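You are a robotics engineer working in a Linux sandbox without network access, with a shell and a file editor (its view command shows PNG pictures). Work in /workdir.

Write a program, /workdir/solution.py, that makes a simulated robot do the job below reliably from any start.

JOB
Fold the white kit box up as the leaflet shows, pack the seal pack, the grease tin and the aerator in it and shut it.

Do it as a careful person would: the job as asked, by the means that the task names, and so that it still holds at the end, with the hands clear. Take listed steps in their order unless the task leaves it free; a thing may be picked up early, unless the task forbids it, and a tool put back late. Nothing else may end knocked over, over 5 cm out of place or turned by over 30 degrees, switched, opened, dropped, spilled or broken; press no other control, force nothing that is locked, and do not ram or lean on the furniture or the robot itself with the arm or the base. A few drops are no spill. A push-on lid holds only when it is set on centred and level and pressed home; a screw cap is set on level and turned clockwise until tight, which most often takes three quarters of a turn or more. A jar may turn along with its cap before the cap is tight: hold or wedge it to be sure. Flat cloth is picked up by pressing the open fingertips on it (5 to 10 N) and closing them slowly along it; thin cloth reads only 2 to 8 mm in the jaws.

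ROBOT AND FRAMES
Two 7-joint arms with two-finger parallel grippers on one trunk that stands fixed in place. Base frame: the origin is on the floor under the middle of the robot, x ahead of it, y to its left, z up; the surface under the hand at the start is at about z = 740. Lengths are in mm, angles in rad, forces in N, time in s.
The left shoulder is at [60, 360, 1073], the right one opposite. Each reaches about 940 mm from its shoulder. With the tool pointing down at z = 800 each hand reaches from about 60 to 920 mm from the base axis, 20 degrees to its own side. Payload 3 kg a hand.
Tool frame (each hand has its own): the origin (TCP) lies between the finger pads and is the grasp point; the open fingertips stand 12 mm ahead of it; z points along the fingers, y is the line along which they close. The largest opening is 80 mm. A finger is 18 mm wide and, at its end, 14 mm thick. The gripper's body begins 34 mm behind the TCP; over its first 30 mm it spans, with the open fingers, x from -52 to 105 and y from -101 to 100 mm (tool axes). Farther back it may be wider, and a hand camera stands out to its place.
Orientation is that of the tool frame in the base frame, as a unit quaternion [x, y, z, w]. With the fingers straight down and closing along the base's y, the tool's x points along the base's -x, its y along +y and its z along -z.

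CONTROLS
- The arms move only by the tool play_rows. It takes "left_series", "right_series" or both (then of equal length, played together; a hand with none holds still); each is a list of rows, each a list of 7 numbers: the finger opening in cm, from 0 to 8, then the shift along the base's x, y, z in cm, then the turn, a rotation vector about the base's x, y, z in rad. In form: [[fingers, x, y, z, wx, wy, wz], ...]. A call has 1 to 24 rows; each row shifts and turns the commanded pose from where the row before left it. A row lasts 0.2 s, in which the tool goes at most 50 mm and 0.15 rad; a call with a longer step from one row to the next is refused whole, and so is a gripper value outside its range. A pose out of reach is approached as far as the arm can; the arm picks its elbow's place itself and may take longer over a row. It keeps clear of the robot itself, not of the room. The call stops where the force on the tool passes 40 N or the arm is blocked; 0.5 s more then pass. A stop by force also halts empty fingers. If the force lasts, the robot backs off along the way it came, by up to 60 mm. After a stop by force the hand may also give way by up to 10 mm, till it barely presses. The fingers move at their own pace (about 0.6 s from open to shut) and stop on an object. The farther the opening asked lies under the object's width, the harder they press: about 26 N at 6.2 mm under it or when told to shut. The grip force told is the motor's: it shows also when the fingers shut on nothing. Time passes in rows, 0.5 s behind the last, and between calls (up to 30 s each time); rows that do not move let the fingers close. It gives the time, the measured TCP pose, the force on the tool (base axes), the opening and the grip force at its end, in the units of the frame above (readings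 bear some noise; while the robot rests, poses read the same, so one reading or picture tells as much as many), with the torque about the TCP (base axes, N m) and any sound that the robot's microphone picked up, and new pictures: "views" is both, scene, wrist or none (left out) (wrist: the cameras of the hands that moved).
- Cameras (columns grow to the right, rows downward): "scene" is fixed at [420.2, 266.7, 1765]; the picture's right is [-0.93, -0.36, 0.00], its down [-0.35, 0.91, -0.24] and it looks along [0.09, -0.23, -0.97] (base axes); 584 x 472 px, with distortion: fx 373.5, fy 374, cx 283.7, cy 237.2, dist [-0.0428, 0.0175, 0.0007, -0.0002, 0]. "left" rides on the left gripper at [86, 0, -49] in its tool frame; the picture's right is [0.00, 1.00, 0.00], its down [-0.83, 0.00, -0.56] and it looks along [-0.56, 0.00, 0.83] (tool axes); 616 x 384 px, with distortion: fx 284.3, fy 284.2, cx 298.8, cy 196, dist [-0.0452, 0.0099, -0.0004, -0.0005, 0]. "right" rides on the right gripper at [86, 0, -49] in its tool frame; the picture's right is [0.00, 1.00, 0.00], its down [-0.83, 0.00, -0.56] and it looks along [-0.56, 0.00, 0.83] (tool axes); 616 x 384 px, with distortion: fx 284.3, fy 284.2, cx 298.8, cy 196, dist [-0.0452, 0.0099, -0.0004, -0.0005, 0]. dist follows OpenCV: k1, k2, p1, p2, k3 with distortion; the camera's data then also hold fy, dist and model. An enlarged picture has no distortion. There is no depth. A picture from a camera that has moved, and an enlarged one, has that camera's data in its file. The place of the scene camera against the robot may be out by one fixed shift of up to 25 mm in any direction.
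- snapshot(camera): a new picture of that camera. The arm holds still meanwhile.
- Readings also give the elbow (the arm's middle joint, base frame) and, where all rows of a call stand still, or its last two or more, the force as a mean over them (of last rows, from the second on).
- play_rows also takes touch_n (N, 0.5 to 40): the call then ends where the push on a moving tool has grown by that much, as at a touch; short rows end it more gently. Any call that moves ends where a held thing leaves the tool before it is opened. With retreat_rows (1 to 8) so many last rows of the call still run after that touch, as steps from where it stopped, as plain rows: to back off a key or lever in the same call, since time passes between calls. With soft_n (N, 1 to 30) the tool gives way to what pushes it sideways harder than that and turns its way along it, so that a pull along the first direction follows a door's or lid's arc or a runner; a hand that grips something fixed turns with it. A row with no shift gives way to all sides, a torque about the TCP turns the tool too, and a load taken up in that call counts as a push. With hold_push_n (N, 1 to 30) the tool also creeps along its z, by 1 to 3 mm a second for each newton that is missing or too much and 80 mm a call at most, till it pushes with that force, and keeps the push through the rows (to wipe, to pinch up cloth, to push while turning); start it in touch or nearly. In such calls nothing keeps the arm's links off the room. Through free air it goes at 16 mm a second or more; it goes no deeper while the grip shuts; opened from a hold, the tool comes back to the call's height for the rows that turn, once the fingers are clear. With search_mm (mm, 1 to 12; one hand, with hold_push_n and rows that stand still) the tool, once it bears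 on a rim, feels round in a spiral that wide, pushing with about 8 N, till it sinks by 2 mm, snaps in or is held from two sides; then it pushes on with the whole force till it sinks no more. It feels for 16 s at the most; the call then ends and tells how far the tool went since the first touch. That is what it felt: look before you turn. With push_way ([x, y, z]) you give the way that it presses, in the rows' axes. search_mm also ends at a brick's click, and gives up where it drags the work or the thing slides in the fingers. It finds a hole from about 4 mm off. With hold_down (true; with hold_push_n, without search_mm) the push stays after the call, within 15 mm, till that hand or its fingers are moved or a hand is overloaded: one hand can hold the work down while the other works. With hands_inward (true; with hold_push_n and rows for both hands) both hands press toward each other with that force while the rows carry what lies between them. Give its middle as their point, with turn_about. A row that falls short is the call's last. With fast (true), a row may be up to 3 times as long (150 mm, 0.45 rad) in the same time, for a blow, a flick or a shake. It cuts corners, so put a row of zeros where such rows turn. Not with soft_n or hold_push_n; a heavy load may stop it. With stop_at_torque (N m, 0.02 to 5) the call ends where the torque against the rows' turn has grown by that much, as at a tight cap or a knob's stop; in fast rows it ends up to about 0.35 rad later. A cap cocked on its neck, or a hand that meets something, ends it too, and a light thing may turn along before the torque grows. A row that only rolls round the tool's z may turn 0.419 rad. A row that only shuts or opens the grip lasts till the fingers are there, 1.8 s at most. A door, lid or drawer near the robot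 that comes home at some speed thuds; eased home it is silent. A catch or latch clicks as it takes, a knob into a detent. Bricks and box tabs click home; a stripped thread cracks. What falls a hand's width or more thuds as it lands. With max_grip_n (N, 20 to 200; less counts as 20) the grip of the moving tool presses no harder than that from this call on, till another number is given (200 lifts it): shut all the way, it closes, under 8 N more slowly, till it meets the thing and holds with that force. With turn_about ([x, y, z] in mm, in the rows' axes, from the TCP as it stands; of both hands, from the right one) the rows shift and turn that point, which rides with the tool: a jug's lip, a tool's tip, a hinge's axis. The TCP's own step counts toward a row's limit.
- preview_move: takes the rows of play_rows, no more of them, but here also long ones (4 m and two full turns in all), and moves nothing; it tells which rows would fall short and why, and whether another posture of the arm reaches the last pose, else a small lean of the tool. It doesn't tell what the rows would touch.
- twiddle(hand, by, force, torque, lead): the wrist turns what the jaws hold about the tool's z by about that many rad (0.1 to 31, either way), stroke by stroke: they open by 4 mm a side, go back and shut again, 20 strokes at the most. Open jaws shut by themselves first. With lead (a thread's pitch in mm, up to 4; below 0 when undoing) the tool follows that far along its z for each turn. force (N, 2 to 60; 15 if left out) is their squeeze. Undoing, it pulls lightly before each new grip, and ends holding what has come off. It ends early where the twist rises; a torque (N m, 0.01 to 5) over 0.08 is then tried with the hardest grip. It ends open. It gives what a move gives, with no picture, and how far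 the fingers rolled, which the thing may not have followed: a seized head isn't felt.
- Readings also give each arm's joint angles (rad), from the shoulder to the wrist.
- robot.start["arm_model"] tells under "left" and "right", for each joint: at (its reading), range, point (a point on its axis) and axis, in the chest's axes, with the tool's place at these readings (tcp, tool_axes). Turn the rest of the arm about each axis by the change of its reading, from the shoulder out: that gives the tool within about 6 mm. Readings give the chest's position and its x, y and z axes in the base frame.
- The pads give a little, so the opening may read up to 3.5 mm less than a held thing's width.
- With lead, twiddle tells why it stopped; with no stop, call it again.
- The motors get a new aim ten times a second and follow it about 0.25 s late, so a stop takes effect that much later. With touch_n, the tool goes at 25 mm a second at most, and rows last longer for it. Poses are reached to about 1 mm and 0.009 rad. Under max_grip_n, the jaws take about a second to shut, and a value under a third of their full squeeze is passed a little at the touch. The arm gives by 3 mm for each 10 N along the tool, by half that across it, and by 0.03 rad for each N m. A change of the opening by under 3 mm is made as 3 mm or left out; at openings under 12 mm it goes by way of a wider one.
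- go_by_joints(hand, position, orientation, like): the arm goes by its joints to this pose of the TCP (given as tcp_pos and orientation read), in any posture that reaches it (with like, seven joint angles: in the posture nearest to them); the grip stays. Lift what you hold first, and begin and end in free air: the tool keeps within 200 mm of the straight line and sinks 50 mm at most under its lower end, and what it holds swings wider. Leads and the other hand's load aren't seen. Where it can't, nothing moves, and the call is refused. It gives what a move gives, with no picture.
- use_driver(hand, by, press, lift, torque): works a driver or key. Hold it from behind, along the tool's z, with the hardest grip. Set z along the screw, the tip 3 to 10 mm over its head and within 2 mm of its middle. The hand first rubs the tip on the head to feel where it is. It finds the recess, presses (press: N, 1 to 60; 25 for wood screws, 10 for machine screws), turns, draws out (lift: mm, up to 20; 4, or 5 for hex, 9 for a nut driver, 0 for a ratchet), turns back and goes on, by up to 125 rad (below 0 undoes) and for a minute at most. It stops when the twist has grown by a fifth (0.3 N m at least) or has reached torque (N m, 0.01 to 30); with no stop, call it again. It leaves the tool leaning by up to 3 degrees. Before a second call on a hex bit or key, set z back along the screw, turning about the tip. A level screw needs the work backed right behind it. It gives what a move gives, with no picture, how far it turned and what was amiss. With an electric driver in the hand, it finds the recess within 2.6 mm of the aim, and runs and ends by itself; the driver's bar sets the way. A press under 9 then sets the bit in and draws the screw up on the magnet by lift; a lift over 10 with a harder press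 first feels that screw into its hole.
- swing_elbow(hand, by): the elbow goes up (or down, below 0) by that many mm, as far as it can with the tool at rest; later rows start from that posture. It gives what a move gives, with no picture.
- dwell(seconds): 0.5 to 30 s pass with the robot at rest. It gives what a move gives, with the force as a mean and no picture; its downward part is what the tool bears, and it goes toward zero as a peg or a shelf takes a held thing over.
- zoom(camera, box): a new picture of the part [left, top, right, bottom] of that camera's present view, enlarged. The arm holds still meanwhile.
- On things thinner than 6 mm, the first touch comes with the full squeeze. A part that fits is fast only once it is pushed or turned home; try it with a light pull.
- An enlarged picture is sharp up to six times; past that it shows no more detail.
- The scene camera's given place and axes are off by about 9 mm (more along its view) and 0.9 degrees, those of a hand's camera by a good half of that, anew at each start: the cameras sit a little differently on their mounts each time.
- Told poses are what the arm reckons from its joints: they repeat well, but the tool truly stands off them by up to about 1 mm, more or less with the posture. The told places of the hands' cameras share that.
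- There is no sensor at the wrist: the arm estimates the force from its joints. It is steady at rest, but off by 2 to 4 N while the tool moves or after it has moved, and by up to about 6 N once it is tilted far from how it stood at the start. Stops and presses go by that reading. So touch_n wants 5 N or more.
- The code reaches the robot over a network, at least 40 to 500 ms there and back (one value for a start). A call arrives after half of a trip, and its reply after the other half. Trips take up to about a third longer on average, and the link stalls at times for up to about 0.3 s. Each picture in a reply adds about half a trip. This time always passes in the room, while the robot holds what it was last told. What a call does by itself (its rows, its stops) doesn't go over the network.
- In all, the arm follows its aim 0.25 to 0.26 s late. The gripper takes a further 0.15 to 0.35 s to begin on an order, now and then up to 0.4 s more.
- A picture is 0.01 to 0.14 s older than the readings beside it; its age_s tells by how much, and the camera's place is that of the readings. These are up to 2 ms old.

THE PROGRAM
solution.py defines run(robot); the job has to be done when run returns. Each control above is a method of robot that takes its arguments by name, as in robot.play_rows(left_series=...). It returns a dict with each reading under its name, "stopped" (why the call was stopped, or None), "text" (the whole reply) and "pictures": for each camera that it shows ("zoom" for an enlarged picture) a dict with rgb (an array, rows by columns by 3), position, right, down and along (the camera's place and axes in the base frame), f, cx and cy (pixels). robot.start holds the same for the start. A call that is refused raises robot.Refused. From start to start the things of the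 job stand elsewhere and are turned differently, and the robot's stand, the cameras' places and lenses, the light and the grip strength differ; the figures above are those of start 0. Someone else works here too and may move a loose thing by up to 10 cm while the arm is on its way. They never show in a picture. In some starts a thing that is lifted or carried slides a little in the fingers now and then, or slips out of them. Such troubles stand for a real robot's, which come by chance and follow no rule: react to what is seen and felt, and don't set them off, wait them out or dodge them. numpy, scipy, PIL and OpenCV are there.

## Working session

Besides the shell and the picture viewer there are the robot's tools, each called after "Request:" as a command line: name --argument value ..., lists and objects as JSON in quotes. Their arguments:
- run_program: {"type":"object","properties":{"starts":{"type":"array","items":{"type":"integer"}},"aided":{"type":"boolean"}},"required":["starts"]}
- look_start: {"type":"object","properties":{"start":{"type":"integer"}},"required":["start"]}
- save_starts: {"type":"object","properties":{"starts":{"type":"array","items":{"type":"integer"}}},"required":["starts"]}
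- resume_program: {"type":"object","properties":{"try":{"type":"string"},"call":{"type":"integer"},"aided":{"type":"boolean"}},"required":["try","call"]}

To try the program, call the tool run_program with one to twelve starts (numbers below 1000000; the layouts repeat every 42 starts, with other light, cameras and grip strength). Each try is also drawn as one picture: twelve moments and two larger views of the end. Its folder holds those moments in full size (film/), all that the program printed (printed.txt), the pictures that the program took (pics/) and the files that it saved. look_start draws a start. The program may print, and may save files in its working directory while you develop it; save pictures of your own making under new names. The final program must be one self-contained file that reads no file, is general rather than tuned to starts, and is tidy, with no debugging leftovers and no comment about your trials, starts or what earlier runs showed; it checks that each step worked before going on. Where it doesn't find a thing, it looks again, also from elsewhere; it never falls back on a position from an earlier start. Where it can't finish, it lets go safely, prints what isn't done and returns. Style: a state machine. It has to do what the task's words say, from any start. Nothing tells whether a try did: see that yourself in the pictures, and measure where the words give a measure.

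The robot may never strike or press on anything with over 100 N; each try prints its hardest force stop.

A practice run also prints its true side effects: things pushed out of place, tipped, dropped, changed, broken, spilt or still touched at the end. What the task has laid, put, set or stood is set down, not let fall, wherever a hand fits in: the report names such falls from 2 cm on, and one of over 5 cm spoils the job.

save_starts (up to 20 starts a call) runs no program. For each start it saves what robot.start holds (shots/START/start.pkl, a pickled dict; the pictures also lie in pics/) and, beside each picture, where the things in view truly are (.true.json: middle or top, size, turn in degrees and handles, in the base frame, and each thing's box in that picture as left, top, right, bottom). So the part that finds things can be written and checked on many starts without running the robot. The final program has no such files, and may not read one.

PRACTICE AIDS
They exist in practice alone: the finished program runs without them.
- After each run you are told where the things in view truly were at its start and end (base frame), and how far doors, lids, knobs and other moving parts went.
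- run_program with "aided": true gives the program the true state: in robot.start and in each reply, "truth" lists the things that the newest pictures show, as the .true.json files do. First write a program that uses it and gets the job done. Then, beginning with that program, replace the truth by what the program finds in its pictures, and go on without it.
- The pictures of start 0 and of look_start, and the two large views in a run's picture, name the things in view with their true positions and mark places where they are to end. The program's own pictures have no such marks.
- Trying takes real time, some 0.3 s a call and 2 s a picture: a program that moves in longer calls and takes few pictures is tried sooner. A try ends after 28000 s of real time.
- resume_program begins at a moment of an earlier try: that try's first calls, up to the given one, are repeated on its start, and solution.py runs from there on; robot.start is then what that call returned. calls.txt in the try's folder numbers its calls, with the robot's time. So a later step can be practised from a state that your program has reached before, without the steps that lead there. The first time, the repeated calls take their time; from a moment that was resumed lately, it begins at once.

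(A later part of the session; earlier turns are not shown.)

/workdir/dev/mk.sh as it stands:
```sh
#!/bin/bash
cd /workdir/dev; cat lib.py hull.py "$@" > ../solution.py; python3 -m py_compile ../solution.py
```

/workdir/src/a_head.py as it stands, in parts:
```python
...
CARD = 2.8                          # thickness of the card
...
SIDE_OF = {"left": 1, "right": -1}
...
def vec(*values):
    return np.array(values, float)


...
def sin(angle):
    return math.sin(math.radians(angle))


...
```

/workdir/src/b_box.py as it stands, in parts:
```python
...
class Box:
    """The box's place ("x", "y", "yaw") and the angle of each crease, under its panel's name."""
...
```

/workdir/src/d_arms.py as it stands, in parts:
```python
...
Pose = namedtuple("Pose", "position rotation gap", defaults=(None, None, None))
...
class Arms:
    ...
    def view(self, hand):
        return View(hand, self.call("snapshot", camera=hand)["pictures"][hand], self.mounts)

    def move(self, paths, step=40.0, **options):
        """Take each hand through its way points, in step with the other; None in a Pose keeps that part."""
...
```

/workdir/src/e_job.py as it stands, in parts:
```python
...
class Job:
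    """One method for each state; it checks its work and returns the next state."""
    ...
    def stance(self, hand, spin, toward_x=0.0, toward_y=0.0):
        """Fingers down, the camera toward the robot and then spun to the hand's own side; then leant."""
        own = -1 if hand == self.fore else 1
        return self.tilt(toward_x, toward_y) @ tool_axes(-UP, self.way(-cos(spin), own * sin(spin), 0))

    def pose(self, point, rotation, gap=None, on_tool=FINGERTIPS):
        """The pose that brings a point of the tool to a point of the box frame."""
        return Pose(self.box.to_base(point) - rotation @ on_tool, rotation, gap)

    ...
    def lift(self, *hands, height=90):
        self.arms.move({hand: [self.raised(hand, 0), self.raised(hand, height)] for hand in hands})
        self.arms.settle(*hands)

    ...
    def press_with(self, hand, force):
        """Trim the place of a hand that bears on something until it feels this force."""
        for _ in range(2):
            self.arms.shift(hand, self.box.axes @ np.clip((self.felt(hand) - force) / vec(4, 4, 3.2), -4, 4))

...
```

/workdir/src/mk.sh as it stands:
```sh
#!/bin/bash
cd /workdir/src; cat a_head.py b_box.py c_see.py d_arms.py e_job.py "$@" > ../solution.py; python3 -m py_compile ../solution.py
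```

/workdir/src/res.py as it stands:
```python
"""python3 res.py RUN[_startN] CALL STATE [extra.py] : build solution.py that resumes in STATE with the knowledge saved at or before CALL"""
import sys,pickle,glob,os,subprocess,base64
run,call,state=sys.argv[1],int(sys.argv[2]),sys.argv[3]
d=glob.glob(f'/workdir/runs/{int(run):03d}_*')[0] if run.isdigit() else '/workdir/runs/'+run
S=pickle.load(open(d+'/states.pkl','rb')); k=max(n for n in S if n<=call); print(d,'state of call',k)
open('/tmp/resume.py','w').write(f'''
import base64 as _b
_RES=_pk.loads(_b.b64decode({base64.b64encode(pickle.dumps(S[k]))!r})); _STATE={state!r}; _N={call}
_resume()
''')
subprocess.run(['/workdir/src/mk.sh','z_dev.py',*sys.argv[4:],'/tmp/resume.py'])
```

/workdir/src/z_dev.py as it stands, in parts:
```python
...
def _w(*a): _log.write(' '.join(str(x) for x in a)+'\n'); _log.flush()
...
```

Request:
run_program --starts '[77,79,80,81,82,83,67,69]' --aided true

```text
start 77: the program ran to its end; ended at 220 s after 170 calls; force stops 4, the hardest at 40 N; side effects: none; picture: runs/094_start77/film.png
truly, at the start (base frame, mm): white kit box middle [513.0, 67.0, 741.0], turned -152.0 degrees; seal pack middle [571.0, 311.0, 750.0], turned 146.0 degrees; white kit box inside top [514.0, 65.0, 743.0], turned -152.0 degrees; grease tin middle [525.0, 423.0, 750.0], turned -28.0 degrees; aerator middle [454.0, -257.0, 749.0], turned 136.0 degrees; white kit box right back ear middle [467.0, -93.0, 741.0], turned to 0.0 degrees (shut 90.0, open 0.0); white kit box back wall middle [570.0, -40.0, 741.0], turned to -0.0 degrees (shut 90.0, open 0.0); white kit box right side middle [411.0, 13.0, 741.0], turned to 0.0 degrees (shut 90.0, open 0.0); white kit box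 right lid wing middle [531.0, -194.0, 741.0], turned to 0.0 degrees (shut 90.0, open 0.0); white kit box lid middle [623.0, -142.0, 741.0], turned to 0.0 degrees (shut 90.0, open 0.0); white kit box left back ear middle [672.0, 14.0, 741.0], turned to 0.0 degrees (shut 90.0, open 0.0); white kit box left front ear middle [558.0, 229.0, 741.0], turned to -0.0 degrees (shut 90.0, open 0.0); white kit box right front ear middle [354.0, 121.0, 741.0], turned to -0.0 degrees (shut 90.0, open 0.0); white kit box left side middle [616.0, 121.0, 741.0], turned to 0.0 degrees (shut 90.0, open 0.0); white kit box front wall middle [457.0, 174.0, 741.0], turned to -0.0 degrees (shut 90.0, open 0.0); white kit box inner wall middle [432.0, 222.0, 741.0], turned to 0.0 degrees (shut 90.0, open 0.0)
truly, at the end (base frame, mm): white kit box middle [543.0, 85.0, 742.0], turned -177.0 degrees; seal pack middle [642.0, 431.0, 750.0], turned 146.0 degrees; white kit box inside top [544.0, 83.0, 743.0], turned -177.0 degrees; grease tin middle [526.0, 441.0, 750.0], turned -28.0 degrees; aerator middle [461.0, -349.0, 749.0], turned 136.0 degrees; white kit box lid flap middle [563.0, -262.0, 742.0], turned to 0.0 degrees (shut 90.0, open 0.0); white kit box inner wall middle [534.0, 260.0, 742.0], turned to -0.0 degrees (shut 90.0, open 0.0); white kit box wall top middle [535.0, 233.0, 742.0], turned to -0.0 degrees (shut 90.0, open 0.0); white kit box left front ear middle [652.0, 214.0, 742.0], turned to 0.0 degrees (shut 90.0, open 0.0); white kit box front wall middle [537.0, 206.0, 742.0], turned to 0.0 degrees (shut 90.0, open 0.0); white kit box lid middle [557.0, -151.0, 741.0], turned to 0.0 degrees (shut 90.0, open 0.0); white kit box right front ear middle [421.0, 201.0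, 742.0], turned to 0.0 degrees (shut 90.0, open 0.0); white kit box left lid wing middle [662.0, -148.0, 742.0], turned to 0.1 degrees (shut 90.0, open 0.0); white kit box right lid wing middle [451.0, -160.0, 742.0], turned to 0.0 degrees (shut 90.0, open 0.0); white kit box left side middle [659.0, 91.0, 742.0], turned to 0.0 degrees (shut 90.0, open 0.0)
truly, parts that move: white kit box right back ear turns from 90 (shut) to 0 (open) degrees: 0 at the start, 0 to 0 on the way, 0 at the end; white kit box back wall turns from 90 (shut) to 0 (open) degrees: -0 at the start, -0 to -0 on the way, -0 at the end; white kit box right side turns from 90 (shut) to 0 (open) degrees: 0 at the start, 0 to 0 on the way, 0 at the end; white kit box right lid wing turns from 90 (shut) to 0 (open) degrees: 0 at the start, 0 to 0 on the way, 0 at the end; white kit box lid turns from 90 (shut) to 0 (open) degrees: 0 at the start, 0 to 0 on the way, 0 at the end; white kit box left back ear turns from 90 (shut) to 0 (open) degrees: 0 at the start, 0 to 0 on the way, 0 at the end; white kit box left front ear turns from 90 (shut) to 0 (open) degrees: -0 at the start, -0 to -0 on the way, 0 at the end; white kit box right front ear turns from 90 (shut) to 0 (open) degrees: -0 at the start, -0 to -0 on the way, 0 at the end

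start 79: the program ran to its end; ended at 849 s after 391 calls; force stops 0; side effects: none; picture: runs/094_start79/film.png
truly, at the start (base frame, mm): white kit box middle [648.0, -20.0, 741.0], turned 180.0 degrees; seal pack middle [525.0, 308.0, 750.0], turned 88.0 degrees; white kit box inside top [648.0, -22.0, 743.0], turned 180.0 degrees; grease tin middle [632.0, 347.0, 750.0], turned -69.0 degrees; aerator middle [534.0, -443.0, 749.0], turned -172.0 degrees; white kit box right back ear middle [532.0, -140.0, 741.0], turned to 0.0 degrees (shut 90.0, open 0.0); white kit box right lid wing middle [541.0, -259.0, 741.0], turned to 0.0 degrees (shut 90.0, open 0.0); white kit box inner wall middle [649.0, 155.0, 741.0], turned to 0.0 degrees (shut 90.0, open 0.0); white kit box lid middle [647.0, -257.0, 741.0], turned to 0.0 degrees (shut 90.0, open 0.0); white kit box back wall middle [648.0, -141.0, 741.0], turned to -0.0 degrees (shut 90.0, open 0.0); white kit box wall top middle [649.0, 128.0, 741.0], turned to -0.0 degrees (shut 90.0, open 0.0); white kit box right side middle [533.0, -20.0, 741.0], turned to 0.0 degrees (shut 90.0, open 0.0); white kit box right front ear middle [533.0, 103.0, 741.0], turned to -0.0 degrees (shut 90.0, open 0.0); white kit box front wall middle [649.0, 100.0, 741.0], turned to -0.0 degrees (shut 90.0, open 0.0); white kit box lid flap middle [647.0, -368.0, 741.0], turned to 0.0 degrees (shut 90.0, open 0.0); white kit box left lid wing middle [753.0, -260.0, 741.0], turned to 0.0 degrees (shut 90.0, open 0.0)
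truly, at the end (base frame, mm): white kit box inside top [561.0, 87.0, 743.0], turned -179.0 degrees; white kit box wall top middle [559.0, 182.0, 790.0], turned to 84.9 degrees (shut 90.0, open 0.0); white kit box front wall middle [559.0, 186.0, 766.0], turned to 89.4 degrees (shut 90.0, open 0.0); white kit box inner wall middle [559.0, 179.0, 766.0], turned to 94.3 degrees (shut 90.0, open 0.0); white kit box lid flap middle [559.0, 175.0, 767.0], turned to 88.4 degrees (shut 90.0, open 0.0); white kit box lid middle [561.0, 83.0, 788.0], turned to 91.7 degrees (shut 90.0, open 0.0); white kit box left lid wing middle [649.0, 88.0, 769.0], turned to 87.7 degrees (shut 90.0, open 0.0); white kit box left side middle [653.0, 91.0, 766.0], turned to 89.2 degrees (shut 90.0, open 0.0); white kit box back wall middle [563.0, -8.0, 766.0], turned to 89.2 degrees (shut 90.0, open 0.0); white kit box right lid wing middle [473.0, 85.0, 769.0], turned to 87.8 degrees (shut 90.0, open 0.0); white kit box right side middle [469.0, 87.0, 766.0], turned to 89.9 degrees (shut 90.0, open 0.0); white kit box right back ear middle [498.0, -6.0, 766.0], turned to 89.5 degrees (shut 90.0, open 0.0); leaflet middle [911.0, 27.0, 873.0], turned -96.0 degrees
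truly, parts that move: white kit box right back ear turns from 90 (shut) to 0 (open) degrees: 0 at the start, -7.6 to 134.8 on the way, 89.5 at the end; white kit box right lid wing turns from 90 (shut) to 0 (open) degrees: 0 at the start, 0 to 104.7 on the way, 87.8 at the end; white kit box inner wall turns from 90 (shut) to 0 (open) degrees: 0 at the start, 0 to 108.8 on the way, 94.3 at the end; white kit box lid turns from 90 (shut) to 0 (open) degrees: 0 at the start, -1.6 to 91.7 on the way, 91.7 at the end; white kit box back wall turns from 90 (shut) to 0 (open) degrees: -0 at the start, -2.8 to 90.5 on the way, 89.2 at the end; white kit box wall top turns from 90 (shut) to 0 (open) degrees: -0 at the start, -0 to 97.2 on the way, 84.9 at the end; white kit box right side turns from 90 (shut) to 0 (open) degrees: 0 at the start, 0 to 139.5 on the way, 89.9 at the end; white kit box right front ear turns from 90 (shut) to 0 (open) degrees: -0 at the start, -7.3 to 135.3 on the way, 89.6 at the end

start 80: the program ran to its end; ended at 752 s after 443 calls; force stops 0; side effects: none; picture: runs/094_start80/film.png
truly, at the start (base frame, mm): white kit box middle [544.0, -67.0, 741.0], turned 177.0 degrees; seal pack middle [475.0, 228.0, 750.0], turned 103.0 degrees; white kit box inside top [544.0, -68.0, 743.0], turned 177.0 degrees; grease tin middle [623.0, 166.0, 750.0], turned -14.0 degrees; aerator middle [526.0, -536.0, 749.0], turned 97.0 degrees; white kit box lid middle [531.0, -303.0, 741.0], turned to 0.0 degrees (shut 90.0, open 0.0); white kit box right lid wing middle [425.0, -300.0, 741.0], turned to 0.0 degrees (shut 90.0, open 0.0); white kit box back wall middle [537.0, -187.0, 741.0], turned to -0.0 degrees (shut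 90.0, open 0.0); white kit box right back ear middle [422.0, -180.0, 741.0], turned to 0.0 degrees (shut 90.0, open 0.0); white kit box inner wall middle [554.0, 108.0, 741.0], turned to 0.0 degrees (shut 90.0, open 0.0); white kit box lid flap middle [525.0, -413.0, 741.0], turned to 0.0 degrees (shut 90.0, open 0.0); white kit box wall top middle [553.0, 81.0, 741.0], turned to -0.0 degrees (shut 90.0, open 0.0); white kit box front wall middle [551.0, 54.0, 741.0], turned to -0.0 degrees (shut 90.0, open 0.0); white kit box right front ear middle [436.0, 62.0, 741.0], turned to -0.0 degrees (shut 90.0, open 0.0); white kit box left lid wing middle [636.0, -312.0, 741.0], turned to 0.0 degrees (shut 90.0, open 0.0); white kit box left back ear middle [653.0, -193.0, 741.0], turned to 0.0 degrees (shut 90.0, open 0.0)
truly, at the end (base frame, mm): white kit box middle [482.0, 85.0, 741.0], turned 177.0 degrees; seal pack middle [556.0, 430.0, 750.0], turned 103.0 degrees; white kit box inside top [482.0, 84.0, 743.0], turned 177.0 degrees; grease tin middle [702.0, 328.0, 750.0], turned -15.0 degrees; white kit box lid flap middle [468.0, -161.0, 940.0], turned to -2.1 degrees (shut 90.0, open 0.0); white kit box wall top middle [488.0, 179.0, 790.0], turned to 86.6 degrees (shut 90.0, open 0.0); white kit box left lid wing middle [569.0, -93.0, 860.0], turned to 59.7 degrees (shut 90.0, open 0.0); white kit box front wall middle [488.0, 182.0, 766.0], turned to 89.4 degrees (shut 90.0, open 0.0); white kit box inner wall middle [488.0, 175.0, 766.0], turned to 92.5 degrees (shut 90.0, open 0.0); white kit box lid middle [472.0, -99.0, 848.0], turned to 16.7 degrees (shut 90.0, open 0.0); white kit box left side middle [574.0, 80.0, 766.0], turned to 89.0 degrees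 (shut 90.0, open 0.0); white kit box right lid wing middle [366.0, -94.0, 851.0], turned to 0.1 degrees (shut 90.0, open 0.0)
truly, parts that move: white kit box lid turns from 90 (shut) to 0 (open) degrees: 0 at the start, -1.6 to 42.1 on the way, 16.7 at the end; white kit box right lid wing turns from 90 (shut) to 0 (open) degrees: 0 at the start, 0 to 0.2 on the way, 0.1 at the end; white kit box back wall turns from 90 (shut) to 0 (open) degrees: -0 at the start, -2.8 to 90.5 on the way, 39.5 at the end; white kit box right back ear turns from 90 (shut) to 0 (open) degrees: 0 at the start, -20.9 to 135.5 on the way, 86.3 at the end; white kit box inner wall turns from 90 (shut) to 0 (open) degrees: 0 at the start, 0 to 108.8 on the way, 92.5 at the end; white kit box lid flap turns from 90 (shut) to 0 (open) degrees: 0 at the start, -15.6 to 0.1 on the way, -2.1 at the end; white kit box wall top turns from 90 (shut) to 0 (open) degrees: -0 at the start, -0 to 97.4 on the way, 86.6 at the end; white kit box front wall turns from 90 (shut) to 0 (open) degrees: -0 at the start, -0 to 91.1 on the way, 89.4 at the end

start 81: the program ran to its end; ended at 758 s after 388 calls; force stops 0; side effects: none; picture: runs/094_start81/film.png
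truly, at the start (base frame, mm): white kit box middle [712.0, 199.0, 741.0], turned 163.0 degrees; seal pack middle [554.0, 367.0, 750.0], turned -171.0 degrees; white kit box inside top [712.0, 197.0, 743.0], turned 163.0 degrees; grease tin middle [599.0, 484.0, 750.0], turned -53.0 degrees; aerator middle [541.0, -171.0, 749.0], turned 24.0 degrees; white kit box right lid wing middle [540.0, 1.0, 741.0], turned to 0.0 degrees (shut 90.0, open 0.0); white kit box lid flap middle [610.0, -133.0, 741.0], turned to 0.0 degrees (shut 90.0, open 0.0); white kit box lid middle [642.0, -27.0, 741.0], turned to 0.0 degrees (shut 90.0, open 0.0); white kit box right back ear middle [567.0, 118.0, 741.0], turned to 0.0 degrees (shut 90.0, open 0.0); white kit box back wall middle [677.0, 83.0, 741.0], turned to -0.0 degrees (shut 90.0, open 0.0); white kit box left lid wing middle [743.0, -61.0, 741.0], turned to 0.0 degrees (shut 90.0, open 0.0); white kit box right front ear middle [638.0, 350.0, 741.0], turned to -0.0 degrees (shut 90.0, open 0.0); white kit box left back ear middle [787.0, 50.0, 741.0], turned to 0.0 degrees (shut 90.0, open 0.0); white kit box right side middle [602.0, 233.0, 741.0], turned to 0.0 degrees (shut 90.0, open 0.0); white kit box inner wall middle [764.0, 366.0, 741.0], turned to 0.0 degrees (shut 90.0, open 0.0); white kit box wall top middle [756.0, 340.0, 741.0], turned to -0.0 degrees (shut 90.0, open 0.0)
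truly, at the end (base frame, mm): white kit box inside top [590.0, 91.0, 743.0], turned -179.0 degrees; white kit box wall top middle [588.0, 186.0, 790.0], turned to 85.0 degrees (shut 90.0, open 0.0); white kit box lid flap middle [588.0, 178.0, 768.0], turned to 89.2 degrees (shut 90.0, open 0.0); white kit box front wall middle [588.0, 189.0, 766.0], turned to 89.4 degrees (shut 90.0, open 0.0); white kit box inner wall middle [588.0, 182.0, 766.0], turned to 94.1 degrees (shut 90.0, open 0.0); white kit box lid middle [590.0, 87.0, 789.0], turned to 90.9 degrees (shut 90.0, open 0.0); white kit box left lid wing middle [677.0, 91.0, 770.0], turned to 87.7 degrees (shut 90.0, open 0.0); white kit box left side middle [681.0, 93.0, 766.0], turned to 89.2 degrees (shut 90.0, open 0.0); white kit box back wall middle [591.0, -4.0, 766.0], turned to 89.6 degrees (shut 90.0, open 0.0); white kit box right lid wing middle [502.0, 89.0, 770.0], turned to 87.8 degrees (shut 90.0, open 0.0); white kit box right side middle [498.0, 91.0, 766.0], turned to 89.9 degrees (shut 90.0, open 0.0); leaflet middle [994.0, -56.0, 873.0], turned -106.0 degrees
truly, parts that move: white kit box right lid wing turns from 90 (shut) to 0 (open) degrees: 0 at the start, 0 to 106 on the way, 87.8 at the end; white kit box lid flap turns from 90 (shut) to 0 (open) degrees: 0 at the start, -16 to 105.6 on the way, 89.2 at the end; white kit box lid turns from 90 (shut) to 0 (open) degrees: 0 at the start, -1.6 to 90.9 on the way, 90.9 at the end; white kit box right back ear turns from 90 (shut) to 0 (open) degrees: 0 at the start, -11.8 to 135.2 on the way, 89.6 at the end; white kit box back wall turns from 90 (shut) to 0 (open) degrees: -0 at the start, -2.9 to 90.5 on the way, 89.6 at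 the end; white kit box left lid wing turns from 90 (shut) to 0 (open) degrees: 0 at the start, 0 to 103.5 on the way, 87.7 at the end; white kit box right front ear turns from 90 (shut) to 0 (open) degrees: -0 at the start, -11.5 to 134.9 on the way, 89.6 at the end; white kit box left back ear turns from 90 (shut) to 0 (open) degrees: 0 at the start, -10.3 to 135.8 on the way, 89.9 at the end

start 82: the program ran to its end; ended at 702 s after 395 calls; force stops 0; side effects: kit box left side is still touched; picture: runs/094_start82/film.png
truly, at the start (base frame, mm): white kit box middle [582.0, 147.0, 741.0], turned -177.0 degrees; seal pack middle [786.0, 392.0, 750.0], turned 121.0 degrees; white kit box inside top [582.0, 145.0, 743.0], turned -177.0 degrees; grease tin middle [563.0, 403.0, 750.0], turned -131.0 degrees; aerator middle [579.0, -304.0, 749.0], turned 81.0 degrees; white kit box right lid wing middle [488.0, -98.0, 741.0], turned to 0.0 degrees (shut 90.0, open 0.0); white kit box right back ear middle [472.0, 21.0, 741.0], turned to 0.0 degrees (shut 90.0, open 0.0); white kit box lid middle [593.0, -89.0, 741.0], turned to 0.0 degrees (shut 90.0, open 0.0); white kit box back wall middle [588.0, 26.0, 741.0], turned to -0.0 degrees (shut 90.0, open 0.0); white kit box right front ear middle [460.0, 263.0, 741.0], turned to -0.0 degrees (shut 90.0, open 0.0); white kit box lid flap middle [599.0, -200.0, 741.0], turned to 0.0 degrees (shut 90.0, open 0.0); white kit box inner wall middle [573.0, 322.0, 741.0], turned to 0.0 degrees (shut 90.0, open 0.0); white kit box wall top middle [574.0, 295.0, 741.0], turned to -0.0 degrees (shut 90.0, open 0.0); white kit box right side middle [466.0, 141.0, 741.0], turned to 0.0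 degrees (shut 90.0, open 0.0); white kit box front wall middle [576.0, 267.0, 741.0], turned to -0.0 degrees (shut 90.0, open 0.0); white kit box left lid wing middle [699.0, -87.0, 741.0], turned to 0.0 degrees (shut 90.0, open 0.0)
truly, at the end (base frame, mm): white kit box middle [546.0, 371.0, 969.0], turned -180.0 degrees; seal pack middle [591.0, 396.0, 982.0], turned 94.0 degrees; white kit box inside top [546.0, 369.0, 970.0], turned -180.0 degrees; grease tin middle [574.0, 426.0, 750.0], turned -131.0 degrees; aerator middle [577.0, -350.0, 749.0], turned 82.0 degrees; white kit box left side middle [637.0, 371.0, 996.0], turned to 88.9 degrees (shut 90.0, open 0.0); white kit box left front ear middle [607.0, 464.0, 996.0], turned to 89.6 degrees (shut 90.0, open 0.0); white kit box wall top middle [544.0, 464.0, 1018.0], turned to 85.8 degrees (shut 90.0, open 0.0); white kit box inner wall middle [544.0, 460.0, 995.0], turned to 93.3 degrees (shut 90.0, open 0.0); white kit box front wall middle [544.0, 467.0, 994.0], turned to 89.4 degrees (shut 90.0, open 0.0); white kit box left back ear middle [610.0, 275.0, 994.0], turned to 84.0 degrees (shut 90.0, open 0.0); white kit box right side middle [454.0, 370.0, 990.0], turned to 90.3 degrees (shut 90.0, open 0.0); white kit box back wall middle [546.0, 254.0, 981.0], turned to 34.9 degrees (shut 90.0, open 0.0); white kit box right back ear middle [481.0, 275.0, 989.0], turned to 85.9 degrees (shut 90.0, open 0.0); white kit box left lid wing middle [640.0, 186.0, 1081.0], turned to 59.7 degrees (shut 90.0, open 0.0); white kit box lid middle [544.0, 175.0, 1065.0], turned to 15.5 degrees (shut 90.0, open 0.0)
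truly, parts that move: white kit box right lid wing turns from 90 (shut) to 0 (open) degrees: 0 at the start, 0 to 102.9 on the way, 59.8 at the end; white kit box right back ear turns from 90 (shut) to 0 (open) degrees: 0 at the start, -13.9 to 134.8 on the way, 85.9 at the end; white kit box lid turns from 90 (shut) to 0 (open) degrees: 0 at the start, -1.6 to 38.3 on the way, 15.5 at the end; white kit box back wall turns from 90 (shut) to 0 (open) degrees: -0 at the start, -3.2 to 90.5 on the way, 34.9 at the end; white kit box right front ear turns from 90 (shut) to 0 (open) degrees: -0 at the start, -13.6 to 134.6 on the way, 89.6 at the end; white kit box lid flap turns from 90 (shut) to 0 (open) degrees: 0 at the start, -15.2 to 92 on the way, 53.1 at the end; white kit box inner wall turns from 90 (shut) to 0 (open) degrees: 0 at the start, 0 to 108.7 on the way, 93.3 at the end; white kit box wall top turns from 90 (shut) to 0 (open) degrees: -0 at the start, -0 to 97.3 on the way, 85.8 at the end

start 83: the program ran to its end; ended at 861 s after 434 calls; force stops 0; side effects: none; picture: runs/094_start83/film.png
truly, at the start (base frame, mm): white kit box middle [541.0, -53.0, 741.0], turned -158.0 degrees; seal pack middle [555.0, 241.0, 750.0], turned -57.0 degrees; white kit box inside top [542.0, -55.0, 743.0], turned -158.0 degrees; grease tin middle [539.0, 396.0, 750.0], turned 163.0 degrees; aerator middle [463.0, -385.0, 749.0], turned 102.0 degrees; white kit box inner wall middle [476.0, 109.0, 741.0], turned to 0.0 degrees (shut 90.0, open 0.0); white kit box left front ear middle [603.0, 103.0, 741.0], turned to -0.0 degrees (shut 90.0, open 0.0); white kit box wall top middle [486.0, 84.0, 741.0], turned to -0.0 degrees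 (shut 90.0, open 0.0); white kit box right back ear middle [478.0, -208.0, 741.0], turned to 0.0 degrees (shut 90.0, open 0.0); white kit box back wall middle [586.0, -165.0, 741.0], turned to -0.0 degrees (shut 90.0, open 0.0); white kit box front wall middle [496.0, 59.0, 741.0], turned to -0.0 degrees (shut 90.0, open 0.0); white kit box right lid wing middle [531.0, -315.0, 741.0], turned to 0.0 degrees (shut 90.0, open 0.0); white kit box lid middle [629.0, -273.0, 741.0], turned to 0.0 degrees (shut 90.0, open 0.0); white kit box right side middle [434.0, -96.0, 741.0], turned to 0.0 degrees (shut 90.0, open 0.0); white kit box left back ear middle [693.0, -122.0, 741.0], turned to 0.0 degrees (shut 90.0, open 0.0); white kit box left lid wing middle [728.0, -236.0, 741.0], turned to 0.0 degrees (shut 90.0, open 0.0)
truly, at the end (base frame, mm): white kit box inside top [564.0, 92.0, 743.0], turned -176.0 degrees; white kit box wall top middle [558.0, 187.0, 790.0], turned to 86.5 degrees (shut 90.0, open 0.0); white kit box front wall middle [557.0, 190.0, 766.0], turned to 89.4 degrees (shut 90.0, open 0.0); white kit box lid flap middle [558.0, 179.0, 768.0], turned to 88.7 degrees (shut 90.0, open 0.0); white kit box inner wall middle [558.0, 183.0, 766.0], turned to 92.6 degrees (shut 90.0, open 0.0); white kit box lid middle [564.0, 88.0, 788.0], turned to 91.4 degrees (shut 90.0, open 0.0); white kit box left lid wing middle [651.0, 96.0, 770.0], turned to 87.7 degrees (shut 90.0, open 0.0); white kit box left side middle [655.0, 99.0, 766.0], turned to 89.2 degrees (shut 90.0, open 0.0); white kit box back wall middle [570.0, -3.0, 766.0], turned to 89.3 degrees (shut 90.0, open 0.0); white kit box right lid wing middle [476.0, 85.0, 770.0], turned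 to 87.8 degrees (shut 90.0, open 0.0); white kit box right side middle [472.0, 87.0, 766.0], turned to 89.9 degrees (shut 90.0, open 0.0); leaflet middle [952.0, -118.0, 873.0], turned -84.0 degrees
truly, parts that move: white kit box inner wall turns from 90 (shut) to 0 (open) degrees: 0 at the start, 0 to 109 on the way, 92.6 at the end; white kit box left front ear turns from 90 (shut) to 0 (open) degrees: -0 at the start, -9.2 to 134.4 on the way, 89.6 at the end; white kit box wall top turns from 90 (shut) to 0 (open) degrees: -0 at the start, -0 to 97.6 on the way, 86.5 at the end; white kit box right back ear turns from 90 (shut) to 0 (open) degrees: 0 at the start, -13.5 to 135.4 on the way, 89.5 at the end; white kit box back wall turns from 90 (shut) to 0 (open) degrees: -0 at the start, -2.8 to 90.5 on the way, 89.3 at the end; white kit box front wall turns from 90 (shut) to 0 (open) degrees: -0 at the start, -0 to 91.2 on the way, 89.4 at the end; white kit box right lid wing turns from 90 (shut) to 0 (open) degrees: 0 at the start, 0 to 105 on the way, 87.8 at the end; white kit box lid turns from 90 (shut) to 0 (open) degrees: 0 at the start, -1.6 to 91.4 on the way, 91.4 at the end

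start 67: the program ran to its end; ended at 732 s after 387 calls; force stops 0; side effects: none; picture: runs/094_start67/film.png
truly, at the start (base frame, mm): white kit box middle [597.0, 86.0, 741.0], turned -180.0 degrees; seal pack middle [417.0, 246.0, 750.0], turned -106.0 degrees; white kit box inside top [597.0, 85.0, 743.0], turned -180.0 degrees; grease tin middle [734.0, 342.0, 750.0], turned 153.0 degrees; aerator middle [499.0, -433.0, 749.0], turned 150.0 degrees; white kit box right front ear middle [480.0, 208.0, 741.0], turned to -0.0 degrees (shut 90.0, open 0.0); white kit box inner wall middle [595.0, 262.0, 741.0], turned to 0.0 degrees (shut 90.0, open 0.0); white kit box wall top middle [596.0, 235.0, 741.0], turned to -0.0 degrees (shut 90.0, open 0.0); white kit box right lid wing middle [493.0, -154.0, 741.0], turned to 0.0 degrees (shut 90.0, open 0.0); white kit box front wall middle [596.0, 207.0, 741.0], turned to -0.0 degrees (shut 90.0, open 0.0); white kit box lid middle [599.0, -150.0, 741.0], turned to 0.0 degrees (shut 90.0, open 0.0); white kit box right back ear middle [482.0, -35.0, 741.0], turned to 0.0 degrees (shut 90.0, open 0.0); white kit box right side middle [481.0, 85.0, 741.0], turned to 0.0 degrees (shut 90.0, open 0.0); white kit box back wall middle [598.0, -34.0, 741.0], turned to -0.0 degrees (shut 90.0, open 0.0); white kit box lid flap middle [600.0, -261.0, 741.0], turned to 0.0 degrees (shut 90.0, open 0.0); white kit box left lid wing middle [704.0, -152.0, 741.0], turned to 0.0 degrees (shut 90.0, open 0.0)
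truly, at the end (base frame, mm): white kit box inside top [556.0, 98.0, 743.0], turned -179.0 degrees; white kit box wall top middle [554.0, 193.0, 790.0], turned to 84.1 degrees (shut 90.0, open 0.0); white kit box front wall middle [554.0, 196.0, 766.0], turned to 89.4 degrees (shut 90.0, open 0.0); white kit box lid flap middle [554.0, 185.0, 768.0], turned to 87.7 degrees (shut 90.0, open 0.0); white kit box inner wall middle [554.0, 189.0, 767.0], turned to 95.0 degrees (shut 90.0, open 0.0); white kit box lid middle [557.0, 93.0, 788.0], turned to 92.2 degrees (shut 90.0, open 0.0); white kit box left lid wing middle [644.0, 98.0, 770.0], turned to 87.7 degrees (shut 90.0, open 0.0); white kit box left side middle [648.0, 102.0, 766.0], turned to 89.2 degrees (shut 90.0, open 0.0); white kit box back wall middle [559.0, 2.0, 766.0], turned to 88.5 degrees (shut 90.0, open 0.0); white kit box right lid wing middle [469.0, 94.0, 770.0], turned to 87.8 degrees (shut 90.0, open 0.0); white kit box right side middle [465.0, 97.0, 766.0], turned to 89.9 degrees (shut 90.0, open 0.0); white kit box right back ear middle [494.0, 4.0, 765.0], turned to 89.5 degrees (shut 90.0, open 0.0); leaflet middle [924.0, -74.0, 873.0], turned -89.0 degrees
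truly, parts that move: white kit box right front ear turns from 90 (shut) to 0 (open) degrees: -0 at the start, -10.3 to 134.9 on the way, 89.6 at the end; white kit box inner wall turns from 90 (shut) to 0 (open) degrees: 0 at the start, 0 to 109.7 on the way, 95 at the end; white kit box wall top turns from 90 (shut) to 0 (open) degrees: -0 at the start, -0 to 97.1 on the way, 84.1 at the end; white kit box right lid wing turns from 90 (shut) to 0 (open) degrees: 0 at the start, -0.2 to 106.3 on the way, 87.8 at the end; white kit box front wall turns from 90 (shut) to 0 (open) degrees: -0 at the start, -0 to 91.2 on the way, 89.4 at the end; white kit box lid turns from 90 (shut) to 0 (open) degrees: 0 at the start, -1.6 to 92.2 on the way, 92.2 at the end; white kit box right back ear turns from 90 (shut) to 0 (open) degrees: 0 at the start, -10.6 to 134.9 on the way, 89.5 at the end; white kit box right side turns from 90 (shut) to 0 (open) degrees: 0 at the start, 0 to 140.9 on the way, 89.9 at the end

start 69: the program ran to its end; ended at 717 s after 365 calls; force stops 0; side effects: none; picture: runs/094_start69/film.png
truly, at the start (base frame, mm): white kit box middle [643.0, 89.0, 741.0], turned -171.0 degrees; seal pack middle [629.0, 480.0, 750.0], turned 107.0 degrees; white kit box inside top [643.0, 87.0, 743.0], turned -171.0 degrees; grease tin middle [866.0, 223.0, 750.0], turned 174.0 degrees; aerator middle [651.0, -441.0, 749.0], turned -177.0 degrees; white kit box inner wall middle [614.0, 262.0, 741.0], turned to 0.0 degrees (shut 90.0, open 0.0); white kit box right lid wing middle [578.0, -165.0, 741.0], turned to 0.0 degrees (shut 90.0, open 0.0); white kit box wall top middle [619.0, 235.0, 741.0], turned to -0.0 degrees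 (shut 90.0, open 0.0); white kit box right back ear middle [549.0, -48.0, 741.0], turned to 0.0 degrees (shut 90.0, open 0.0); white kit box right front ear middle [509.0, 191.0, 741.0], turned to -0.0 degrees (shut 90.0, open 0.0); white kit box front wall middle [623.0, 208.0, 741.0], turned to -0.0 degrees (shut 90.0, open 0.0); white kit box lid middle [682.0, -144.0, 741.0], turned to 0.0 degrees (shut 90.0, open 0.0); white kit box back wall middle [663.0, -30.0, 741.0], turned to -0.0 degrees (shut 90.0, open 0.0); white kit box right side middle [529.0, 70.0, 741.0], turned to 0.0 degrees (shut 90.0, open 0.0); white kit box lid flap middle [700.0, -254.0, 741.0], turned to 0.0 degrees (shut 90.0, open 0.0); white kit box left front ear middle [737.0, 229.0, 741.0], turned to -0.0 degrees (shut 90.0, open 0.0)
truly, at the end (base frame, mm): white kit box inside top [593.0, 90.0, 743.0], turned -176.0 degrees; white kit box wall top middle [587.0, 185.0, 790.0], turned to 85.1 degrees (shut 90.0, open 0.0); white kit box front wall middle [586.0, 188.0, 766.0], turned to 89.4 degrees (shut 90.0, open 0.0); white kit box lid flap middle [587.0, 177.0, 768.0], turned to 88.9 degrees (shut 90.0, open 0.0); white kit box inner wall middle [587.0, 181.0, 766.0], turned to 94.0 degrees (shut 90.0, open 0.0); white kit box lid middle [594.0, 86.0, 789.0], turned to 91.2 degrees (shut 90.0, open 0.0); white kit box left lid wing middle [681.0, 95.0, 770.0], turned to 87.7 degrees (shut 90.0, open 0.0); white kit box left side middle [685.0, 98.0, 766.0], turned to 89.2 degrees (shut 90.0, open 0.0); white kit box back wall middle [600.0, -5.0, 766.0], turned to 89.4 degrees (shut 90.0, open 0.0); white kit box right lid wing middle [506.0, 83.0, 770.0], turned to 87.8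 degrees (shut 90.0, open 0.0); white kit box right side middle [502.0, 85.0, 766.0], turned to 89.9 degrees (shut 90.0, open 0.0); leaflet middle [1009.0, -63.0, 873.0], turned -108.0 degrees
truly, parts that move: white kit box inner wall turns from 90 (shut) to 0 (open) degrees: 0 at the start, 0 to 108.3 on the way, 94 at the end; white kit box right lid wing turns from 90 (shut) to 0 (open) degrees: 0 at the start, 0 to 103.5 on the way, 87.8 at the end; white kit box wall top turns from 90 (shut) to 0 (open) degrees: -0 at the start, -0 to 97.4 on the way, 85.1 at the end; white kit box right back ear turns from 90 (shut) to 0 (open) degrees: 0 at the start, -7.1 to 135.2 on the way, 89.5 at the end; white kit box right front ear turns from 90 (shut) to 0 (open) degrees: -0 at the start, -6.8 to 134.9 on the way, 89.6 at the end; white kit box front wall turns from 90 (shut) to 0 (open) degrees: -0 at the start, -0 to 91.1 on the way, 89.4 at the end; white kit box lid turns from 90 (shut) to 0 (open) degrees: 0 at the start, -1.6 to 91.2 on the way, 91.2 at the end; white kit box back wall turns from 90 (shut) to 0 (open) degrees: -0 at the start, -2.8 to 90.5 on the way, 89.4 at the end
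```

```bash
cd /workdir; python3 lg.py 094 -g '##|REFUSED' -w 150 | head -40; python3 lg.py 094 -n 77 -g 'press_|bring_home|LOCATE' -w 130 | cut -c1-130 | tail -42
```

```text
== 094_start67 OK pack*5
## pack: row 14 (left hand): the held thing left the tool
## The box is folded, packed and shut.
== 094_start69 OK pack*5
## The box is folded, packed and shut.
== 094_start77 FAIL place*4
## place: row 4 (left hand): F 40 N
## place: row 4 (left hand): F 40 N
## place: row 7 (left hand): F 40 N
## place: row 4 (left hand): F 40 N
## Not done: place, sides, ears, front_wall, back_wall, wings, flap, pack, shut, tuck_wings, tuck_flap
== 094_start79 OK 
## The box is folded, packed and shut.
== 094_start80 FAIL sides*5 back_wall*2 wings*4
## sides: row 19 (left hand): the arm was blocked (hand on something outside)
## back_wall: row 6 (left hand): the held thing left the tool
## wings: a pose was out of reach
## wings: a pose was out of reach
## wings: a pose was out of reach
## wings: a pose was out of reach
## Not done: wings, flap, pack, shut, tuck_wings, tuck_flap
== 094_start81 OK 
## The box is folded, packed and shut.
== 094_start82 FAIL 
## pack: row 21 (left hand): the held thing left the tool
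## pack: a finger came down on something by the seal pack
## pack: the box was not found
## pack: the box was not found
## Not done: pack, shut, tuck_wings, tuck_flap
== 094_start83 OK 
## The box is folded, packed and shut.
75 press_blank<take_stock:935 F[-1 -1 8] A[-3 0 7]
76 press_with<press_blank:767 F[-3 -3 14] A[-3 1 7]
77 press_with<press_blank:767 F[-1 -1 13] A[-4 1 7]
78 press_with<press_blank:767 F[3 0 9] A[-1 1 11]
79 press_with<press_blank:767 F[3 0 9] A[-2 1 13]
80 bring_home<take_stock:956 F[-1 -1 1] A[-2 0 0] STOP row 4 (left hand): F 40 N
= LOCATE x=528.3 y=90.2 yaw=191.0 sup 403 0.94 err [0.4 1.3] -0.0
92 press_blank<take_stock:932 F[0 0 2] A[0 -1 0]
94 press_blank<take_stock:934 F[-1 -1 2] A[-1 1 1]
95 press_blank<take_stock:935 F[-2 -4 12] A[-4 2 10]
96 press_with<press_blank:767 F[-1 -2 13] A[-4 2 10]
97 press_with<press_blank:767 F[-2 0 11] A[-4 2 10]
98 press_with<press_blank:767 F[-2 0 11] A[0 1 9]
99 press_with<press_blank:767 F[-2 0 10] A[-2 2 14]
100 bring_home<take_stock:956 F[0 0 -1] A[-2 0 1] box@531,88,742/-171/0 STOP row 4 (left hand): F 40 N
= LOCATE x=530.9 y=89.7 yaw=189.2 sup 392 0.92 err [-0.2 1.7] -0.2
112 press_blank<take_stock:932 F[0 -1 0] A[-2 1 -1]
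114 press_blank<take_stock:934 F[1 -1 0] A[-1 0 1]
115 press_blank<take_stock:935 F[-2 -4 11] A[-3 -1 9]
116 press_with<press_blank:767 F[0 -2 11] A[-3 -1 9]
117 press_with<press_blank:767 F[-1 -2 13] A[-2 -1 8]
118 press_with<press_blank:767 F[-1 -2 13] A[-4 0 11]
119 press_with<press_blank:767 F[-1 -2 13] A[-2 1 13]
120 bring_home<take_stock:956 F[-1 -1 2] A[0 0 2] box@536,86,742/-174/0 STOP row 7 (left hand): F 40 N
= LOCATE x=535.7 y=87.1 yaw=186.3 sup 417 0.94 err [0.2 1.1] -0.3
133 press_blank<take_stock:932 F[0 -2 1] A[-2 0 0]
135 press_blank<take_stock:934 F[-1 0 1] A[-2 1 0]
136 press_blank<take_stock:935 F[0 -3 9] A[-2 2 10]
137 press_with<press_blank:767 F[-3 -2 12] A[-2 2 10]
138 press_with<press_blank:767 F[0 0 11] A[-2 2 10]
139 press_with<press_blank:767 F[0 0 11] A[-2 1 12]
140 press_with<press_blank:767 F[0 0 11] A[-2 1 12]
141 bring_home<take_stock:956 F[-2 -2 13] A[3 1 10] box@542,85,741/-176/0
= LOCATE x=541.6 y=85.9 yaw=183.8 sup 423 0.98 err [0.4 1.] 0.2
146 press_blank<take_stock:932 F[-1 -1 1] A[-1 2 0]
148 press_blank<take_stock:934 F[0 -1 1] A[-2 1 0]
149 press_blank<take_stock:935 F[-2 -3 8] A[-5 0 6]
150 press_with<press_blank:767 F[-2 -3 12] A[-5 0 6]
151 press_with<press_blank:767 F[-1 0 12] A[-5 0 6]
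152 press_with<press_blank:767 F[-1 0 11] A[-3 0 11]
153 press_with<press_blank:767 F[-1 0 12] A[-1 1 10]
154 bring_home<take_stock:956 F[-2 -2 4] A[-2 -1 0] STOP row 4 (left hand): F 40 N
```

```bash
cd /workdir; python3 lg.py 094 -n 80 -g 'SURVEY' -w 150;  python3 lg.py 094 -n 80 -s wings -w 330 | sed -n 12,26p; grep -E "twist_wing" runs/094_start80/q.txt | sed -n 6,11p; python3 lg.py 094 -n 82 -s pack -w 200 | head -36
```

```text
== 094_start80 FAIL sides*5 back_wall*2 wings*4
= SURVEY x=544.8 y=-64.9 yaw=176.9 err [-0.7 2.1] 0.1 edge 352.0 depth 720.0 target 470.0 {'l': ([-3. , -0.4, 6.5, 0.1, 0.4, -0.3]), 'r': ([-2.9, 5. ,
340 draw_back<twist_wing:1241 F[-2 -1 4]g3.0 A[0 0 -2]g24.4
341 measure_lid<wings:1248 F[-2 0 6]g3.0 A[0 0 -1]
= LOCATE x=482.6 y=87.2 yaw=177.3 side+=90.0 side-=90.0 back=40.3 lid=17.1 wing+=61.0 sup 106 0.66 err [-0.6 1.3] -0.3
343 twist_wing<wings:1272 F[-3 -1 10]g3.0 A[-1 0 -1] !right hand OOR row 24: joint 4 at its end; short by 7.0 mm and 0.087 rad)
344 twist_wing<wings:1272 F[-3 -1 10]g3.0 A[1 1 -1] !right hand OOR row 2: joint 4 at its end; short by 6.0 mm and 0.07 rad)
345 twist_wing<wings:1272 F[-2 0 4]g3.0 A[1 2 1] !right hand OOR row 2: joint 4 at its end; short by 7.0 mm and 0.087 rad)
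346 twist_wing<wings:1272 F[-3 -1 8]g3.0 A[0 2 0] !right hand OOR row 2: joint 4 at its end; short by 7.0 mm and 0.105 rad)
## wings: a pose was out of reach
347 let_go:1550 F[-3 -1 8]g3.0 A[0 2 0]
348 draw_back<let_go:1241 F[-1 -1 4]g3.0 A[-1 2 0] !right hand OOR row 1: joint 4 at its end; short by 11.0 mm and 0.0 rad)
349 draw_back<let_go:1241 F[-2 -1 8]g3.0 A[0 2 -1] !right hand OOR row 2: joint 4 at its end; short by 21.0 mm and 0.0 rad)
350 draw_back<let_go:1241 F[-1 -1 4]g3.0 A[1 0 -2]
351 let_go:1550 F[-1 -1 0]g24.8 A[1 0 -2]
352 draw_back<let_go:1241 F[0 -2 1]g24.8 A[0 0 -2]
353 let_go:1555 F[2 -2 0]g24.8 A[1 -1 -2]
(339, 'twist_wing<wings:1282', [[0.066, 0.405, 0.595, 2.658, 0.527, 0.0, -1.539], [0.103, 0.269, 0.279, 2.15, 0.403, 0.754, -0.995]], False)
(340, 'draw_back<twist_wing:1241', [[0.066, 0.405, 0.595, 2.658, 0.525, 0.002, -1.539], [0.056, 0.124, 0.253, 2.084, 0.384, 0.976, -0.983]], False)
(343, 'twist_wing<wings:1272', [[0.072, 0.405, 0.592, 2.658, 0.524, 0.0, -1.538], [-0.347, -1.197, 0.997, 3.035, 1.578, 1.127, -3.281]], False)
(344, 'twist_wing<wings:1272', [[0.065, 0.407, 0.595, 2.658, 0.525, 0.0, -1.541], [-0.353, -1.203, 0.991, 3.033, 1.564, 1.148, -3.293]], False)
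(345, 'twist_wing<wings:1272', [[0.065, 0.407, 0.595, 2.658, 0.525, 0.0, -1.541], [-0.351, -1.196, 0.993, 3.032, 1.573, 1.141, -3.286]], False)
(346, 'twist_wing<wings:1272', [[0.066, 0.407, 0.595, 2.658, 0.525, 0.0, -1.539], [-0.351, -1.199, 0.997, 3.032, 1.567, 1.134, -3.264]], False)
== 094_start82 FAIL 
>> pack at 308 clock 548.9
309 look_over<pack:786 F[-1 1 1] A[-2 0 1]
= LOCATE x=521.7 y=86.0 yaw=179.0 side+=90.0 side-=90.0 back=37.0 lid=19.6 wing+=60.0 wing-=57.9 flap=51.2 sup 291 0.68 err [-0.6 4.] 0.0
312 park<pack:752 F[1 0 1] A[-1 0 0]
313 park<pack:754 F[1 0 0] A[0 -1 0]
314 pick<pack:1372 F[0 1 -1] A[0 -1 0]
= SIGHT seal pack 6.4 [785.6 392.7] err [-0.4 0.7] 0.8
316 pick<pack:1372 F[1 0 0] A[0 0 -1]
= SIGHT seal pack 0.6 [785.3 393.3] err [-0.7 1.3] 0.8
318 pick<pack:1385 F[0 1 -1]g68.7 A[0 -1 0]
319 pick<pack:1386 F[0 1 0]g68.7 A[0 -1 0]
320 pick<pack:1388 F[0 1 -1]g43.5 A[0 -1 0]
321 carry<pack:1401 F[0 0 -1]g20.0 A[0 -1 0] pack@566,106,753/95/0 STOP row 21 (left hand): the held thing left the tool
## pack: row 21 (left hand): the held thing left the tool
322 let_go:1550 F[0 0 -1]g0.0 A[0 -1 -1]
323 draw_back<let_go:1241 F[0 0 -1]g0.0 A[-1 0 0]
324 let_go:1550 F[0 0 -1]g22.0 A[-1 0 0]
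325 draw_back<let_go:1241 F[0 0 -1]g22.0 A[-1 0 0]
326 let_go:1555 F[0 0 0]g22.0 A[-1 0 0]
327 let_go:1555 F[0 0 0]g22.0 A[-1 1 1]
328 let_go:1558 F[1 0 0]g22.0 A[-1 -1 0]
329 let_go:1559 F[1 0 0]g22.0 A[0 -1 0]
330 let_go:1558 F[0 1 -1] A[1 -1 0]
>> pack at 330 clock 585.3
331 look_over<pack:786 F[0 1 -1] A[-2 0 0]
= LOCATE x=521.8 y=85.9 yaw=179.0 side+=90.0 side-=90.0 back=36.9 lid=19.7 wing+=60.5 wing-=57.7 flap=51.4 sup 281 0.66 err [-0.7 3.9] 0.0
334 park<pack:752 F[0 0 -1] A[0 -1 1]
335 park<pack:754 F[1 0 0] A[0 -1 1]
336 pick<pack:1372 F[-1 0 0] A[-1 0 0]
= SIGHT seal pack 1.6 [565.9 105.4] err [-0.1 -0.6] -0.8
338 pick<pack:1372 F[0 0 1] A[0 0 0]
= SIGHT seal pack 1.0 [566.1 104.3] err [0.1 -1.7] -0.7
340 pick<pack:1385 F[-2 -5 22]g69.7 A[0 0 0]
341 pick<pack:1386 F[0 0 0]g69.6 A[-1 0 0] box@525,74,742/-175/0 pack@568,103,753/99/0 bw=37 STOP row 5 (left hand): the force on the tool changed by as much as was asked
## pack: a finger came down on something by the seal pack
```

```bash
cd /workdir; python3 lg.py 094 -n 82 -s pack -w 170 | sed -n 37,56p; grep -B4 '##' runs/093_start77/log.txt | cut -c1-120 | head -6; python3 lg.py 094 -n 80 -g 'blocked' -c 4 -w 170 | head -12; cat runs/0[789]*/log.txt | grep -o 'edge [0-9.]* depth [0-9.]* target [0-9.]*' | awk '{print int($2),int($4),int($6)}' | sort -k3,3n -k2,2n | uniq | head -16 | tr '\n' ';'
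```

```text
342 let_go:1550 F[0 1 0]g69.6 A[-1 0 0]
343 draw_back<let_go:1241 F[0 0 0]g69.4 A[-1 -1 1]
344 let_go:1550 F[-1 1 1] A[0 0 0] box@529,74,741/-175/0 pack@573,103,753/99/0
345 draw_back<let_go:1241 F[1 0 -3] A[0 0 0] box@528,74,795/-175/4 pack@571,104,809/99/4
346 let_go:1555 F[1 0 -2] A[0 -1 1]
347 let_go:1555 F[1 0 -2] A[0 0 0] box@529,124,824/-175/4 pack@571,153,839/99/4
348 let_go:1558 F[1 0 -2] A[-1 -1 0]
349 let_go:1559 F[1 0 -2] A[-1 -1 1]
350 let_go:1558 F[1 0 -1] A[-1 0 0] box@544,372,970/-180/2 pack@590,398,983/94/2
>> pack at 350 clock 614.3
351 look_over<pack:786 F[-1 0 -1] A[-1 1 0] box@558,123,963/-91/15 pack@537,169,982/-177/15
353 locate<look_over:774 F[-1 0 -1] A[-1 1 0] lid=16
354 locate<look_over:773 F[0 1 -3] A[0 0 0] box@509,123,1021/-91/15 pack@488,169,1040/-177/15 bw=36
357 locate<look_over:773 F[-1 2 -1] A[-1 -1 2] box@598,123,1023/-91/15 pack@577,168,1042/-177/15
## pack: the box was not found
360 let_go:1550 F[0 2 -1] A[0 0 2]
361 draw_back<let_go:1241 F[0 2 -1] A[-1 0 0]
362 let_go:1550 F[0 2 -1] A[-1 0 0]
363 draw_back<let_go:1241 F[0 1 -2] A[-1 0 0] box@613,122,1080/-91/15 pack@593,168,1099/-177/15
364 let_go:1555 F[-1 0 -2] A[-2 0 1]
94 lift:738 F[-0 -1 -0]g79.6 A[-2 -1 -1]g79.8   
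MOVED -3.0 3.0
96  F[-1 -2 -1]g79.6 A[-1 0 -1]g79.8   
97  F[-1 -0 0]g79.6 A[-1 -1 0]g79.8  STOP stopped in row 5 (left hand): the force on the tool passed its limit at 40 N (
## exp: stopped in row 5 (left hand): the force on the tool passed its limit at 40 N (the readings are from after the st
## The box is folded, packed and shut.
== 094_start80 FAIL sides*5 back_wall*2 wings*4
156 fold_over<sides:1045 F[0 -3 0] A[0 2 1] box@513,79,742/178/0 rs=73 STOP row 19 (left hand): the arm was blocked (hand on something outside)
## sides: row 19 (left hand): the arm was blocked (hand on something outside)
352 720 470;400 752 518;400 760 518;400 772 518;400 780 518;404 744 522;400 752 537;352 792 555;352 796 555;404 804 555;352 828 555;352 832 555;448 796 556;448 824 556;448 832 556;448 860 556;
```

```bash
cd /workdir/src; cat > /tmp/x1.py <<'E'
def exp(s):
    a=s.arms
    for spin,gap,lean,step,force in ((90,80,0,6,13),(90,80,0,2.5,13),(90,80,0,6,7),(90,0,0,6,13),(90,0,20,6,13),(20,50,20,6,13),(20,50,0,6,13),(90,80,0,6,13)):
      for sg in (1,-1):
        s.lift(*SIDE_OF,height=40)
        a.view('left'); t=_T['white kit box']
        s.box=Box(dict(x=t['centre'][0],y=t['centre'][1],yaw=t['yaw']%360))
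        def over(h):
            o={}
            for hand,y in((s.fore,-50),(s.aft,240)):
                R=s.stance(hand,spin,lean*sg); o[hand]=[s.pose((0,y,CARD+h+(14*sin(lean) if spin==90 else 6*sin(lean))),R,gap)]
            return o
        try:
            a.move(over(14)); a.move(over(-3),step=4)
            for h in SIDE_OF: s.press_with(h,vec(0,0,force))
            a.move({h:[Pose(a.aim[h].position+vec(36*sg,0,0))] for h in SIDE_OF},step=step); r='ok %s'%[a.force(h) for h in SIDE_OF]
        except Trouble as e: r=str(e)[:32]
        s.lift(*SIDE_OF,height=40); a.view('left'); t=_T['white kit box']; _w('TRY',spin,gap,lean,step,force,sg,r,'moved',t['centre'][0]-s.box['x'])
Job.exp=exp
E
python3 res.py 094_start77 132 exp /tmp/x1.py
```

```text
/workdir/runs/094_start77 state of call 128
```

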